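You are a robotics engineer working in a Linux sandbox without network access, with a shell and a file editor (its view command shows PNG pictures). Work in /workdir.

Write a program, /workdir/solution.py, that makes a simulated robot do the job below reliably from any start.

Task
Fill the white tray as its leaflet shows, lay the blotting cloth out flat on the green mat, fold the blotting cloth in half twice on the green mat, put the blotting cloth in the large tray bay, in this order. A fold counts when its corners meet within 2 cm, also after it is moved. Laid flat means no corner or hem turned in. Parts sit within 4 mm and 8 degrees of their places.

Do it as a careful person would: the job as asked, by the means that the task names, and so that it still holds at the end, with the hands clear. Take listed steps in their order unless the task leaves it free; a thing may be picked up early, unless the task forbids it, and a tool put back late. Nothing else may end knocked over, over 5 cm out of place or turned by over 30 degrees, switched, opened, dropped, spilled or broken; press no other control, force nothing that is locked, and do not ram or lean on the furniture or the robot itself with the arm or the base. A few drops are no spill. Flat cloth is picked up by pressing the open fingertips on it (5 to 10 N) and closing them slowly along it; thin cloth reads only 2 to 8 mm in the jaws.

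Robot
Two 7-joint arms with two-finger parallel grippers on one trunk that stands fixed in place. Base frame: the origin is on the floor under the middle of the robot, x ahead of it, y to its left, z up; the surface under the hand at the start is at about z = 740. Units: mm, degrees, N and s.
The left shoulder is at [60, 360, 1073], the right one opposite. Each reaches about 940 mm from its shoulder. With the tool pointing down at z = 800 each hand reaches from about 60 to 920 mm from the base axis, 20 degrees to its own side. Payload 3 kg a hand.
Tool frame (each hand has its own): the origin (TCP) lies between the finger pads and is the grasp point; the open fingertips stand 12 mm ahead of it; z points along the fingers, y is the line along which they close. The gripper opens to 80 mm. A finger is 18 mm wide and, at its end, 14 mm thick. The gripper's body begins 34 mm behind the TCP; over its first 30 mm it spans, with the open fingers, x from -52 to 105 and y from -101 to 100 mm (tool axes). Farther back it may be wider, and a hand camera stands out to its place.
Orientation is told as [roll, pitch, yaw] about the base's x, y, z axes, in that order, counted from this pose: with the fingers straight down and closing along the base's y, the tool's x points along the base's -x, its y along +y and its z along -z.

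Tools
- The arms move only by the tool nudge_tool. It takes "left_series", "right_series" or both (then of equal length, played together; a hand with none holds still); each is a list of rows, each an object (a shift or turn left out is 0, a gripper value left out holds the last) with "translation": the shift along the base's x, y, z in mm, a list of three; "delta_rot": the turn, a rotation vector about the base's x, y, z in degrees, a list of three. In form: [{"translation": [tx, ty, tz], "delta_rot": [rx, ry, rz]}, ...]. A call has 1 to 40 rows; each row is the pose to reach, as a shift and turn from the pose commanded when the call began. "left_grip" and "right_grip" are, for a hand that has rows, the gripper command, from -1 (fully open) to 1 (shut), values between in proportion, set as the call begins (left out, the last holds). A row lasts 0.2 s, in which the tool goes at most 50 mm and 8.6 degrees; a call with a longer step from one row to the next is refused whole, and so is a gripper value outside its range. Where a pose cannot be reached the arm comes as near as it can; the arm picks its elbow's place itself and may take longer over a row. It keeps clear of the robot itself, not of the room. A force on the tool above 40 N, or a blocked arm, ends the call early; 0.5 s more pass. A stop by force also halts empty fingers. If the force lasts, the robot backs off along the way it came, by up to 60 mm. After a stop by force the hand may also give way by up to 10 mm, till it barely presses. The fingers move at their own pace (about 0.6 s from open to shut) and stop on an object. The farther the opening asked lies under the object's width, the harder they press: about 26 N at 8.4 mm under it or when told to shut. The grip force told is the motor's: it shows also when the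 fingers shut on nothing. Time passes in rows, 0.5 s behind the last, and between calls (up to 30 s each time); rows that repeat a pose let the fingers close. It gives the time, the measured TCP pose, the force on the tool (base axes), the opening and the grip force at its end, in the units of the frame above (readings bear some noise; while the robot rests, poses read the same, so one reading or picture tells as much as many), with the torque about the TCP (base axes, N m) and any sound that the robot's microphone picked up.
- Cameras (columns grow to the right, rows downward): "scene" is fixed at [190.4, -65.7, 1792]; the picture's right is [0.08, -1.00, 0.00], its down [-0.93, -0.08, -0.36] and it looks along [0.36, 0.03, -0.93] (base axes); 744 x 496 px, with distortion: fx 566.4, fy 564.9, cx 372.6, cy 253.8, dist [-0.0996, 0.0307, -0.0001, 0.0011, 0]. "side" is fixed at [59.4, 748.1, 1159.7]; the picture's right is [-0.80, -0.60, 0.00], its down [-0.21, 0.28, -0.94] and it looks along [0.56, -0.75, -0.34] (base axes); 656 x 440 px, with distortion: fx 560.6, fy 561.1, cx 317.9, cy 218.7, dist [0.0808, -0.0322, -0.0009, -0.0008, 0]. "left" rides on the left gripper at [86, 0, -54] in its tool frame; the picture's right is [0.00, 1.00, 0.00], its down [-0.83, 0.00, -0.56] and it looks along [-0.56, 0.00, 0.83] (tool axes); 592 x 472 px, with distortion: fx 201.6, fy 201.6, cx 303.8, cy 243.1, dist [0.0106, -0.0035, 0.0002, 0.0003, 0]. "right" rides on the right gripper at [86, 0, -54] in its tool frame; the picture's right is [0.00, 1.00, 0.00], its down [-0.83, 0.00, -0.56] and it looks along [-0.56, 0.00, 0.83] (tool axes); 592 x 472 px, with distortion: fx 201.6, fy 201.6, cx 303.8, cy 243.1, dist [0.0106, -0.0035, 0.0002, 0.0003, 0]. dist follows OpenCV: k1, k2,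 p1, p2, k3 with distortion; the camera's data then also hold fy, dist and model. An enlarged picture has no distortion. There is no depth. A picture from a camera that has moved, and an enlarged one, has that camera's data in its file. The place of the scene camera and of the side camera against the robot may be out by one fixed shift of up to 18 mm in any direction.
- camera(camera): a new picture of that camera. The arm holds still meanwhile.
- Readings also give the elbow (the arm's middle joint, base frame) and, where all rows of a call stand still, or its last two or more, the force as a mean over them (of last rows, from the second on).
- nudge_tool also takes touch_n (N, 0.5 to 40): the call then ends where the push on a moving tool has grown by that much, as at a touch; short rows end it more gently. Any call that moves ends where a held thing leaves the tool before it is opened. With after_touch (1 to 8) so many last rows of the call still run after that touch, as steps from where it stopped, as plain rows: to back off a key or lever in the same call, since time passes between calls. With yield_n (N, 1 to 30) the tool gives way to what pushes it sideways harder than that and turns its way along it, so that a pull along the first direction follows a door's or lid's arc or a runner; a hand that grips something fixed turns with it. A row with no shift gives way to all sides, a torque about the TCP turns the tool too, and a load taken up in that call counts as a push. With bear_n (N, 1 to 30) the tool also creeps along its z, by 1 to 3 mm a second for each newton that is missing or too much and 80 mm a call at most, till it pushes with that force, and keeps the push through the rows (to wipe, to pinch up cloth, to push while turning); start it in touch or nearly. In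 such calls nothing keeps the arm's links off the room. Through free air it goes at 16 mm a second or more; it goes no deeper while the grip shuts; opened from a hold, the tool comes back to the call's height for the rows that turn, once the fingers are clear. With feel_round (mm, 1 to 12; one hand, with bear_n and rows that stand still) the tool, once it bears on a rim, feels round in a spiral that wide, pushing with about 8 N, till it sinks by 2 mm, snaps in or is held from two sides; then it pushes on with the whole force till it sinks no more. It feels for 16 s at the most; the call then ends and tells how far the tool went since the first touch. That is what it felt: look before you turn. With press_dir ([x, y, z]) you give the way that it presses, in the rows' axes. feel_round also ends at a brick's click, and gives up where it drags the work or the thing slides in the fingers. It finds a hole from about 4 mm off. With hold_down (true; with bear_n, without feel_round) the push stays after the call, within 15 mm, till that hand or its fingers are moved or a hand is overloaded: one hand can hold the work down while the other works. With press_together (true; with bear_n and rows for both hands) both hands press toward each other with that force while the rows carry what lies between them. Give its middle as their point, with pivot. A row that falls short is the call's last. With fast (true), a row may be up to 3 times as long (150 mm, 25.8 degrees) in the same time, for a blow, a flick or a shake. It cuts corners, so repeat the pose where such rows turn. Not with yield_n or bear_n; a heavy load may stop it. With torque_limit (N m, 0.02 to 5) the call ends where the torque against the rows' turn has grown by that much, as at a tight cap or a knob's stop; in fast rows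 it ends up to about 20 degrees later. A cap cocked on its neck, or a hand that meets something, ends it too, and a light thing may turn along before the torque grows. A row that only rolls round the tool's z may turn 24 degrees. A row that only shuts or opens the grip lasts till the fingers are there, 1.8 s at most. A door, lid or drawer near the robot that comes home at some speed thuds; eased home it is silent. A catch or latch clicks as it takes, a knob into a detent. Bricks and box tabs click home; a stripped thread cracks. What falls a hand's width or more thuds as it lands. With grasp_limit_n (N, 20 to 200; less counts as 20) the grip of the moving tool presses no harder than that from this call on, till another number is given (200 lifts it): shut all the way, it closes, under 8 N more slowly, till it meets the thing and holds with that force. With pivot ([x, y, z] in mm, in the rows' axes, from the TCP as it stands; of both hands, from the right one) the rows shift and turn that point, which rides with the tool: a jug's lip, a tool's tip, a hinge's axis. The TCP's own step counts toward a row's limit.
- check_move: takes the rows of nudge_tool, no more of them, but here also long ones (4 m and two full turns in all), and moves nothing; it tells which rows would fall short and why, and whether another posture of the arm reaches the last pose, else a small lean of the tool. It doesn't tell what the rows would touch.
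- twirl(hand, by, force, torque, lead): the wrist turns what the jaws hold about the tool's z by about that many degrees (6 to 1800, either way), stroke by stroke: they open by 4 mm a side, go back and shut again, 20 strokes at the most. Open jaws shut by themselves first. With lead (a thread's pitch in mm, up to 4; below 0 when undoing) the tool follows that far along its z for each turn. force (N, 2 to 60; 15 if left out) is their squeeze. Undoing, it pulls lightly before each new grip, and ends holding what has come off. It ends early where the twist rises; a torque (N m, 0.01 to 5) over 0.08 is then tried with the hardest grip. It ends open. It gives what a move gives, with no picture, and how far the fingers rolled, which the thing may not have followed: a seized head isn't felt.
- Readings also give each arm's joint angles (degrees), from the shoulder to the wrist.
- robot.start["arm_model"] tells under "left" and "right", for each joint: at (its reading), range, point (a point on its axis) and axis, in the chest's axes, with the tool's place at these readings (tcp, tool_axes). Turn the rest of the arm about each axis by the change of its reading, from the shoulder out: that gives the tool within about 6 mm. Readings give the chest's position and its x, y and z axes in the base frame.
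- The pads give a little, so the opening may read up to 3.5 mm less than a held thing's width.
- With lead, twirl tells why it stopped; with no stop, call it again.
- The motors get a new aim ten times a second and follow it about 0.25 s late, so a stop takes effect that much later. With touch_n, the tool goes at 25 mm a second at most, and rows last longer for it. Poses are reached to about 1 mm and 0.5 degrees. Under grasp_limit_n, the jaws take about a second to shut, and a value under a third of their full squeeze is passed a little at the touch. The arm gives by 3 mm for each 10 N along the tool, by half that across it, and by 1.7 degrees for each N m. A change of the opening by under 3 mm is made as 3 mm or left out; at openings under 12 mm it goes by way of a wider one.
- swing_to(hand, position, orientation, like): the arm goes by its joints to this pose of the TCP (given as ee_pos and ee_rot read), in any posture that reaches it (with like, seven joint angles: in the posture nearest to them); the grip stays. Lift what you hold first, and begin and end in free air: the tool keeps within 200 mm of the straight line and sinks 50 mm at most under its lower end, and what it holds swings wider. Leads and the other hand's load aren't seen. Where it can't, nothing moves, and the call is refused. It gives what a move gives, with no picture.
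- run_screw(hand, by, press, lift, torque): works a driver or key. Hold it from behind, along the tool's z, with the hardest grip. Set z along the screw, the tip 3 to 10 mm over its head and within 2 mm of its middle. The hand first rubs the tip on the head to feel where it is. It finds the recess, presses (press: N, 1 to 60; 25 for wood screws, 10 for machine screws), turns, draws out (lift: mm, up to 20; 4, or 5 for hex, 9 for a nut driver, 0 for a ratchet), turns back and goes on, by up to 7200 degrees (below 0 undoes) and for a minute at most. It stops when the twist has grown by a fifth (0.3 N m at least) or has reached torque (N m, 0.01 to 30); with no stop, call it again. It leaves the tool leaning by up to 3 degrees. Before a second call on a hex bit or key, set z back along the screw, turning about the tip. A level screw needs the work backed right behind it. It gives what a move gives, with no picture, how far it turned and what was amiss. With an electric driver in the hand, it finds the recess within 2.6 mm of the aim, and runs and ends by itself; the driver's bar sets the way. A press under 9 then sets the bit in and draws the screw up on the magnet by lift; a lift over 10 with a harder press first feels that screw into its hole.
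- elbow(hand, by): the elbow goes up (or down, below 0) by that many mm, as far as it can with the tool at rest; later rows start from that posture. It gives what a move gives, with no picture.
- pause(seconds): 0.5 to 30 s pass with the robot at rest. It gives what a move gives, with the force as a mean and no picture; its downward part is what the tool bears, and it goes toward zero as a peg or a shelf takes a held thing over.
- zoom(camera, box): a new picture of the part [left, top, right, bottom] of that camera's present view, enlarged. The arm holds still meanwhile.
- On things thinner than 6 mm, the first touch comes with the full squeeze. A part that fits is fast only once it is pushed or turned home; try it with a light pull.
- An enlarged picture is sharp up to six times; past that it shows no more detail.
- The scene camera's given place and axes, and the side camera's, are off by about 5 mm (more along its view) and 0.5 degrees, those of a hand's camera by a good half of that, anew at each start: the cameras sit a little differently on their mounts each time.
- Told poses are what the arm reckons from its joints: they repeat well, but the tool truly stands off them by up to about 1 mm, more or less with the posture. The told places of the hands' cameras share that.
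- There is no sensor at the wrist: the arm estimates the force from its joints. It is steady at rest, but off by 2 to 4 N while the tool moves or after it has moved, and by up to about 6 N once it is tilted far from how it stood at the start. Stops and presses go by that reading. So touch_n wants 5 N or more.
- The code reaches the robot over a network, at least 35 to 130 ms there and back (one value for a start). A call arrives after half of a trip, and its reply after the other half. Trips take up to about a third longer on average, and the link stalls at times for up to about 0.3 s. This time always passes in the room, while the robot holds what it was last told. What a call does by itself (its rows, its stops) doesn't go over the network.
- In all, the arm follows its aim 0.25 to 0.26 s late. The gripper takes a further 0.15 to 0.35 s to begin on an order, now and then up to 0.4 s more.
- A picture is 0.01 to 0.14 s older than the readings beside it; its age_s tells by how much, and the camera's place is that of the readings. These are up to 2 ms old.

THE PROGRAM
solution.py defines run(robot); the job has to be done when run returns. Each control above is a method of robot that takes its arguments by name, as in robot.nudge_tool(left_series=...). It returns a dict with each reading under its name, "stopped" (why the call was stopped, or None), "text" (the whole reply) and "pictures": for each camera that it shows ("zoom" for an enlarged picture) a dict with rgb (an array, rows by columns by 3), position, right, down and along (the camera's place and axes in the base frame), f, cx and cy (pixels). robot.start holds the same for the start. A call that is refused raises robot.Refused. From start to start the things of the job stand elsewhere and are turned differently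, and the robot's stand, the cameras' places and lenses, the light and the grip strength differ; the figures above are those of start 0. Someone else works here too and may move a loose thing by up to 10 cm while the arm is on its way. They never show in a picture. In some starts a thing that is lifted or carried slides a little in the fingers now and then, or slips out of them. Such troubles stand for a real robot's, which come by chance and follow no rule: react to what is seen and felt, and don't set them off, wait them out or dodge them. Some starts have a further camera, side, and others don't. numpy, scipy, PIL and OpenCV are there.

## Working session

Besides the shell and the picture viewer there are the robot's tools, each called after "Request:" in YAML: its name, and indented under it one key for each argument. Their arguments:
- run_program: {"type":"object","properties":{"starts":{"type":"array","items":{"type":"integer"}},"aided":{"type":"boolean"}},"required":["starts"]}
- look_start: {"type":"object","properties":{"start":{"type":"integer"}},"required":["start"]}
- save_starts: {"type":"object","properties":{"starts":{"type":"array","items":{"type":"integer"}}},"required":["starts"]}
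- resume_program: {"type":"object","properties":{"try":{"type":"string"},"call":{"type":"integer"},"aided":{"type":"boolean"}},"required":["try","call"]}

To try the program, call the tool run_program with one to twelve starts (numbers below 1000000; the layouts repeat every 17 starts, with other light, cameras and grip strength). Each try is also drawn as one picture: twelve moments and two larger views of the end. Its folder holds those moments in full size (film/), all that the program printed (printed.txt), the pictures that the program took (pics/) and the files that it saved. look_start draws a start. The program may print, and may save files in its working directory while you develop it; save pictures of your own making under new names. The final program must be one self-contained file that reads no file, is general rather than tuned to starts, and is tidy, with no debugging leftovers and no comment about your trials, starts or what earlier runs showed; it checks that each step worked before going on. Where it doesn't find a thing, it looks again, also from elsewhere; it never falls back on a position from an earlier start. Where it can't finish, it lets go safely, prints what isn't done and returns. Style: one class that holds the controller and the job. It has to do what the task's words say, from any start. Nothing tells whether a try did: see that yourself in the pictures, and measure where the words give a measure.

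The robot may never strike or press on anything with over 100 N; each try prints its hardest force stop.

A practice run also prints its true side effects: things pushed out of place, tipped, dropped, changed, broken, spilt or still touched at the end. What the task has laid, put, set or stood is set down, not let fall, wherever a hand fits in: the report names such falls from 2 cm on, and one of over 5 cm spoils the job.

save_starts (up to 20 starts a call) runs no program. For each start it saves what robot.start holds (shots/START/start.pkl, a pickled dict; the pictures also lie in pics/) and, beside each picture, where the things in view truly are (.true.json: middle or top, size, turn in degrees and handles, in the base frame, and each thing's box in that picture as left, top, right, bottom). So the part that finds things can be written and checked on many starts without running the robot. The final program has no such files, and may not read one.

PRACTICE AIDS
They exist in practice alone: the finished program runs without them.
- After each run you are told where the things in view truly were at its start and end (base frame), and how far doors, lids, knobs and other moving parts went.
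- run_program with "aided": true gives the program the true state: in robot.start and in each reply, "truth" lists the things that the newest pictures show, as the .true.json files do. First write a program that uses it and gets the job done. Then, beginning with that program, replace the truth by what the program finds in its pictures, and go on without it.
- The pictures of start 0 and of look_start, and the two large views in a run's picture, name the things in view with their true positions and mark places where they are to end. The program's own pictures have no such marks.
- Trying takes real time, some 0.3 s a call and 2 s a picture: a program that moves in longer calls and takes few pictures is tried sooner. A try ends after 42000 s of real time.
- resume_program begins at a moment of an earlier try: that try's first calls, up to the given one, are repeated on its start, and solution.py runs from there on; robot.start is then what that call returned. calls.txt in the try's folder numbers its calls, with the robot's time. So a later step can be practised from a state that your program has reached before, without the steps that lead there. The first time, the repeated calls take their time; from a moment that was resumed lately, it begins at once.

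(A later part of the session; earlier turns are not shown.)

```bash
cd /workdir && ls dev && wc -l dev/p*.py
```

```text
b0.sh
b1.sh
b2.sh
base.py
edge.py
kin.py
last.sh
layouts.pkl
lv.py
meas1.py
meas2.py
mk.sh
mont.py
off.py
offp.py
offv.py
old_p5.py
p0_head.py
p1_shapes.py
p2_motion.py
p3_vision.py
p4_look.py
p5_cloth.py
p6_parts.py
p7_main.py
t_aid.py
t_butt.py
t_cal.py
t_cloth1.py
t_cloth2.py
t_cloth3.py
t_dry.py
t_f2.py
t_f3.py
t_fill.py
t_fold.py
t_fold2.py
t_head.py
t_head2.py
t_log.py
t_pack.py
t_pinch.py
t_pinch2.py
truth.py
   86 dev/p0_head.py
  114 dev/p1_shapes.py
  140 dev/p2_motion.py
  259 dev/p3_vision.py
  188 dev/p4_look.py
  193 dev/p5_cloth.py
  266 dev/p6_parts.py
   10 dev/p7_main.py
 1256 total
```

```bash
cd /workdir && cat dev/p0_head.py dev/p1_shapes.py dev/p2_motion.py dev/mk.sh
```

```text
"""Fill the build-up tray, lay the blotting cloth flat, fold it twice and put it in the tray."""
from contextlib import suppress
from functools import partial
from itertools import product

import cv2
import numpy as np
from scipy.optimize import least_squares
from scipy.spatial.transform import Rotation

# Units: mm, degrees, N. A pose is a pair (position, rotation matrix) in the base frame.
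HANDS = ("left", "right")
UP = np.array([0.0, 0.0, 1.0])
DOWN = np.diag([-1.0, 1.0, -1.0])   # tool axes with the fingers straight down
BENCH = 740.0                       # height of the bench top
TIP = 12.3                          # fingertips ahead of the TCP

# Arm: wrist centre behind and beside the TCP, its reach, and the middle of the hand's roll range.
WRIST_BACK, WRIST_SIDE, WRIST_REACH = 207.0, 88.0, 712.0
ROLL_MIDDLE = {"left": -45.0, "right": 45.0}
ROLL_SPAN = 150.0
PARK = {"left": (290.0, 600.0, 1060.0), "right": (290.0, -660.0, 1060.0)}

# Cloth: its side, the jaws' opening for a pinch, and how far from a side edge the pinch is made.
CLOTH, PINCH, PINCH_SIDE = 270.0, 38.0, 14.0
END_PINCH = 46.0                    # opening for taking two layers at a strip's end


class Unfinished(Exception):
    """A step could not be done."""


def other(hand):
    return HANDS[hand == "left"]


def unit(v):
    v = np.asarray(v, float)
    return v / np.linalg.norm(v)


def norm(v):
    return float(np.linalg.norm(v))


def turn(vector):
    """Rotation matrix of a rotation vector in degrees."""
    return Rotation.from_rotvec(np.radians(vector)).as_matrix()


def turn_vector(rot):
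    return np.degrees(Rotation.from_matrix(rot).as_rotvec())


def wrap(angle, period=360.0):
    return (angle + period / 2) % period - period / 2


def heading(v):
    return float(np.degrees(np.arctan2(v[1], v[0])))


def toward(angle):
    return np.array([np.cos(np.radians(angle)), np.sin(np.radians(angle)), 0.0])


def at_height(point, z):
    return np.array([point[0], point[1], z], float)


def ease(t):
    return t * t * (3 - 2 * t)


def tool_rot(yaw, lean=(0.0, 0.0)):
    """Tool axes for a yaw and a lean (degrees by which the fingers point toward +x and +y)."""
    return turn([lean[1], -lean[0], 0.0]) @ turn(UP * yaw) @ DOWN


def yaw_and_lean(rot):
    """Inverse of tool_rot."""
    z = rot[:, 2]
    side = max(np.hypot(z[0], z[1]), 1e-9)
    lean = z[:2] / side * np.degrees(np.arctan2(side, -z[2]))
    return heading(-(turn([lean[1], -lean[0], 0.0]).T @ rot)[:, 0]), lean

def placed(x, y, yaw, z=BENCH):
    """The pose of a thing that stands level."""
    return np.array([x, y, z], float), turn(UP * yaw)


def carry(pose, points):
    """Points of a thing's own frame, in the base frame."""
    return np.asarray(points, float) @ pose[1].T + pose[0]


def local(pose, points):
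    return (np.asarray(points, float) - pose[0]) @ pose[1]


def chain(a, b):
    """Pose b, given in the frame of pose a, in the base frame."""
    return carry(a, b[0]), a[1] @ b[1]


def inverse(pose):
    return -pose[0] @ pose[1], pose[1].T


def line(a, b, step=4.0):
    """Points along a line, each followed by the line's direction."""
    a, b = np.array(a, float), np.array(b, float)
    count = max(2, int(round(norm(b - a) / step)) + 1)
    return np.c_[np.linspace(a, b, count), np.tile(unit(b - a), (count, 1))]


def rectangle(length, width, z, centre=(0.0, 0.0), step=4.0, trim=0.0):
    """A level rectangle, run round anticlockwise."""
    corners = np.array([[-1, -1, 0], [1, -1, 0], [1, 1, 0], [-1, 1, 0]]) * [length / 2, width / 2, 0]
    corners = corners + [*centre, z]
    sides = zip(corners, np.roll(corners, -1, axis=0))
    return np.vstack([line(a + trim * unit(b - a), b - trim * unit(b - a), step) for a, b in sides])


def circle(radius, z, centre=(0.0, 0.0), count=40):
    angle = np.arange(count) * 2 * np.pi / count
    c, s = np.cos(angle), np.sin(angle)
    return np.c_[centre[0] + radius * c, centre[1] + radius * s, 0 * c + z, -s, c, 0 * c]


def hull_points(*outlines):
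    return np.vstack(outlines)[:, :3]


# The things in their own frames (origin in the middle of the underside).
TRAY_SIZE, TRAY_FLOOR, TRAY_WALL = (204.0, 310.0), 4.0, 13.7
POCKET, RING, BAY = (-40.0, -84.0), (58.0, -84.0), (0.0, 54.0)
PLACES = {"plate": (*POCKET, TRAY_FLOOR), "cup": (*RING, TRAY_FLOOR), "brush": (0.0, -134.5, 22.8)}
MAT_SIZE = (390.0, 400.0)
WORK_MIDDLE, WORK_HALF = (90.0, 250.0, 0.0), (320.0, 480.0)   # the bench's working area, from the mat
LEAFLET_SLOPE = 0.565
SOLIDS = {
    "tray": hull_points(
        rectangle(204, 310, TRAY_WALL), rectangle(196, 302, TRAY_WALL),
        rectangle(196, 4, TRAY_WALL, (0, -45)), rectangle(98, 68, 8.5, POCKET), circle(30, 10.5, RING),
        *(rectangle(8, 25, z, (u, -134.5)) for u in (-60, 35) for z in (15, 25))),
    "plate": hull_points(*(rectangle(85, 55, z) for z in (1, 8, 15)), rectangle(55, 28, 15)),
    "cup": hull_points(*(circle(22.5 + z / 20, z) for z in (1, 10, 20, 30, 40, 50)), circle(12, 50)),
    "rest": hull_points(rectangle(115, 32, 7),
                        *(rectangle(10, 30, z, (u, 0)) for u in (-47, 47) for z in (15, 25))),
    "brush": hull_points(*(line((-85, y, z), (85, y, z)) for y, z in ((-4, 0), (4, 0), (0, 4), (0, -4)))),
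    "leaflet": hull_points(*(line((z * LEAFLET_SLOPE, -210, z), (z * LEAFLET_SLOPE, 210, z), 8)
                             for z in range(0, 265, 8))),
}


# For each part: its width in the jaws, their opening to take it, and their opening to let it go.
JAWS = {"plate": (55, 70, 63), "cup": (49, 72, 62), "brush": (8, 20, 14)}


def beyond_tray(tray, points):
    """How far points lie outside the outline of a tray at that pose."""
    return np.linalg.norm((np.abs(local(tray, points)[..., :2]) - np.divide(TRAY_SIZE, 2)).clip(0), axis=-1)


def gripper_boxes(opening):
    """The gripper as boxes (low corner, high corner) in its tool frame, for y >= 0; fingers first."""
    half = opening / 2
    return np.array([
        [[-9, half, -8], [9, half + 14.5, TIP]],
        [[-10, half, -24], [10, half + 21, -8]],
        [[-11, half, -36], [11, half + 26, -24]],
        [[-15, 0, -43], [15, 98, -35]],
        [[-20, 0, -113], [20, 103, -43]],
        [[-56, 0, -86], [-20, 20, -46]],
        [[20, 0, -90], [110, 14, -50]],
        [[-50, 0, -260], [50, 50, -113]]], float)


def clearance(pose, opening, points):
    """Least distance between the gripper and the points; negative where they reach into it."""
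    near = local(pose, points)
    near = near[(np.abs(near[:, :2]) < 150).all(axis=1)]
    if not len(near):
        return 40.0
    near[:, 1] = np.abs(near[:, 1])
    boxes = gripper_boxes(opening)
    gaps = np.maximum(boxes[:, None, 0] - near, near - boxes[:, None, 1])
    inside = gaps.max(axis=2)
    return min(40.0, float(np.where(inside < 0, inside, np.linalg.norm(gaps.clip(0), axis=2)).min()))


def lowest(pose, opening):
    """Heights of the fingers' lowest point and of the body's."""
    boxes, up = gripper_boxes(opening), pose[1][2].copy()
    up[1] = -abs(up[1])
    heights = pose[0][2] + np.minimum(boxes[:, 0] * up, boxes[:, 1] * up).sum(axis=1)
    return heights[0], heights[2:].min()



    # ---------------------------------------------------------------- moving the arms

    def pose(self, hand):
        """The measured pose of a hand."""
        rot = Rotation.from_euler("xyz", self.state[hand + "_ee_rot"], degrees=True).as_matrix()
        return np.array(self.state[hand + "_ee_pos"], float), rot @ DOWN

    def width(self, hand):
        return float(self.state[hand + "_width"])

    def roll(self, hand, point, yaw):
        """How far a yaw lies from the middle of the wrist's range at that point."""
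        return wrap(yaw - heading(point - self.shoulder[hand]) - ROLL_MIDDLE[hand])

    def spare_reach(self, hand, pose):
        """How much farther the arm could stretch at that pose."""
        z = pose[1][:, 2]
        arm = pose[0] - WRIST_BACK * z - self.shoulder[hand]
        along = arm @ z
        return WRIST_REACH - np.hypot(along, norm(arm - along * z) - WRIST_SIDE)

    def reaches(self, hand, pose):
        return (self.spare_reach(hand, pose) > 0
                and abs(self.roll(hand, pose[0], yaw_and_lean(pose[1])[0])) < ROLL_SPAN)

    def leaned(self, hand, point, yaw, lean=(0.0, 0.0), spare=4.0):
        """The pose at that point, leaning outward by no more than the arm's reach demands."""
        out = unit((point - self.shoulder[hand])[:2])
        for extra in np.arange(0.0, 45.0, 0.5):
            pose = point, tool_rot(yaw, np.asarray(lean) + extra * out)
            if self.spare_reach(hand, pose) > spare:
                break
        return pose

    def between(self, hand, a, b, shares):
        """Poses from a to b, the wrist rolling the way that its range allows."""
        (yaw_a, lean_a), (yaw_b, lean_b) = yaw_and_lean(a[1]), yaw_and_lean(b[1])
        swing = heading(b[0] - self.shoulder[hand]) - heading(a[0] - self.shoulder[hand])
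        by = self.roll(hand, b[0], yaw_b) - self.roll(hand, a[0], yaw_a) + swing
        if abs(wrap(by)) < 15:
            by = wrap(by)
        return [(a[0] + s * (b[0] - a[0]), tool_rot(yaw_a + s * by, lean_a + s * (lean_b - lean_a)))
                for s in shares]

    def row_count(self, hand, a, b, step):
        probe = [a] + self.between(hand, a, b, np.arange(1, 9) / 8)
        angle = sum(norm(turn_vector(q[1] @ p[1].T)) for p, q in zip(probe, probe[1:]))
        return int(max(1, np.ceil(norm(b[0] - a[0]) / step), np.ceil(angle / 7.8)))

    def route(self, hand, goals, step):
        """Rows that lead from the commanded pose through the goals."""
        path = [self.aim[hand]]
        for goal in goals:
            count = self.row_count(hand, path[-1], goal, step)
            path += self.between(hand, path[-1], goal, np.arange(1, count + 1) / count)
        return path[1:]

    def rows(self, hand, path):
        point, rot = self.aim[hand]
        return [{"translation": (p - point).tolist(), "delta_rot": turn_vector(r @ rot.T).tolist()}
                for p, r in path]

    def play(self, paths, opening=None, **options):
        """Run the hands through their paths together. Returns False if they did not get to the end."""
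        count = max(len(path) for path in paths.values())
        paths = {h: [self.aim[h]] + path + path[-1:] * (count - len(path)) for h, path in paths.items()}
        fine = {h: [] for h in paths}
        for i in range(count):
            pieces = max(self.row_count(h, p[i], p[i + 1], 49.0) for h, p in paths.items())
            for h, p in paths.items():
                fine[h] += self.between(h, p[i], p[i + 1], np.arange(1, pieces + 1) / pieces)
        if opening is not None:
            options.update({h + "_grip": float(np.clip(1 - opening / 40, -1, 1)) for h in paths})
        total = len(next(iter(fine.values())))
        size = int(np.ceil(total / np.ceil(total / 40)))
        for first in range(0, total, size):
            part = {h: path[first:first + size] for h, path in fine.items()}
            series = {h + "_series": self.rows(h, path) for h, path in part.items()}
            self.state = self.robot.nudge_tool(**series, **options)
            stopped = self.state["stopped"] is not None
            stopped |= any(norm(self.pose(h)[0] - path[-1][0]) > 14 for h, path in part.items())
            stopped |= "out of reach" in self.state["text"]
            for h, path in part.items():
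                self.aim[h] = self.pose(h) if stopped else path[-1]
            if stopped:
                return False
        return True

    def move(self, goals, step=45.0, **options):
        """Move hands straight to a pose, or through a list of poses."""
        paths = {h: self.route(h, g if isinstance(g, list) else [g], step) for h, g in goals.items()}
        return self.play(paths, **options)

    def shift(self, hands, by, step=45.0, **options):
        return self.move({h: (self.aim[h][0] + by, self.aim[h][1]) for h in hands}, step, **options)

    def grip(self, hands, opening, rows=1):
        """Open the jaws to a width, or shut them (0), standing still."""
        self.play({h: [self.aim[h]] * rows for h in hands}, opening, grasp_limit_n=40)

    def travel(self, goals, height=BENCH + 170, **options):
        """Go up, across and down to the goals."""
        routes = {}
        for hand, goal in goals.items():
            point, rot = self.aim[hand]
            routes[hand] = [goal]
            if goal[0][2] < height:
                routes[hand].insert(0, (self.above(goal[0], height), goal[1]))
            if point[2] < height:
                routes[hand].insert(0, (self.above(point, height), rot))
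        return self.move(routes, 48.0, **options)

    @staticmethod
    def above(point, height):
        return at_height(point, height)

    def park(self, hands=HANDS):
        """Take hands out of the scene camera's view of the bench."""
        goals = {}
        for hand in hands:
            point = np.array(PARK[hand])
            if norm(self.aim[hand][0] - point) > 20:
                yaw = heading(point - self.shoulder[hand]) + ROLL_MIDDLE[hand]
                now = self.roll(hand, self.aim[hand][0], yaw_and_lean(self.aim[hand][1])[0])
                goals[hand] = point, tool_rot(yaw + np.clip(now, -70, 70))
        if goals and not self.travel(goals):
            for hand, goal in goals.items():
                self.raise_elbows([hand])
                self.travel({hand: goal})
        self.raise_elbows(hands)

    def raise_elbows(self, hands=HANDS):
        """Bring elbows that have drifted sideways back up, the tools at rest."""
        for hand in hands:
            point, rot = self.pose(hand)
            side = unit(np.cross(UP, point - WRIST_BACK * rot[:, 2] - self.shoulder[hand]))
            if abs((self.state[hand + "_elbow"] - self.shoulder[hand]) @ side) > 110:
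                self.state = self.robot.elbow(hand=hand, by=300)

#!/bin/bash
# mk.sh [test file]: build solution.py; the test file is appended inside the class (overrides)
cd /workdir/dev
{ cat p0_head.py p1_shapes.py p3_vision.py; echo 'class Job:'; cat p2_motion.py p4_look.py p6_parts.py p5_cloth.py p7_main.py; [ -n "$1" ] && cat t_log.py ../$1; printf '\n\ndef run(robot):\n    Job(robot).run()\n'; } > ../solution.py
cd ..; python3 -m py_compile solution.py && wc -l solution.py
```

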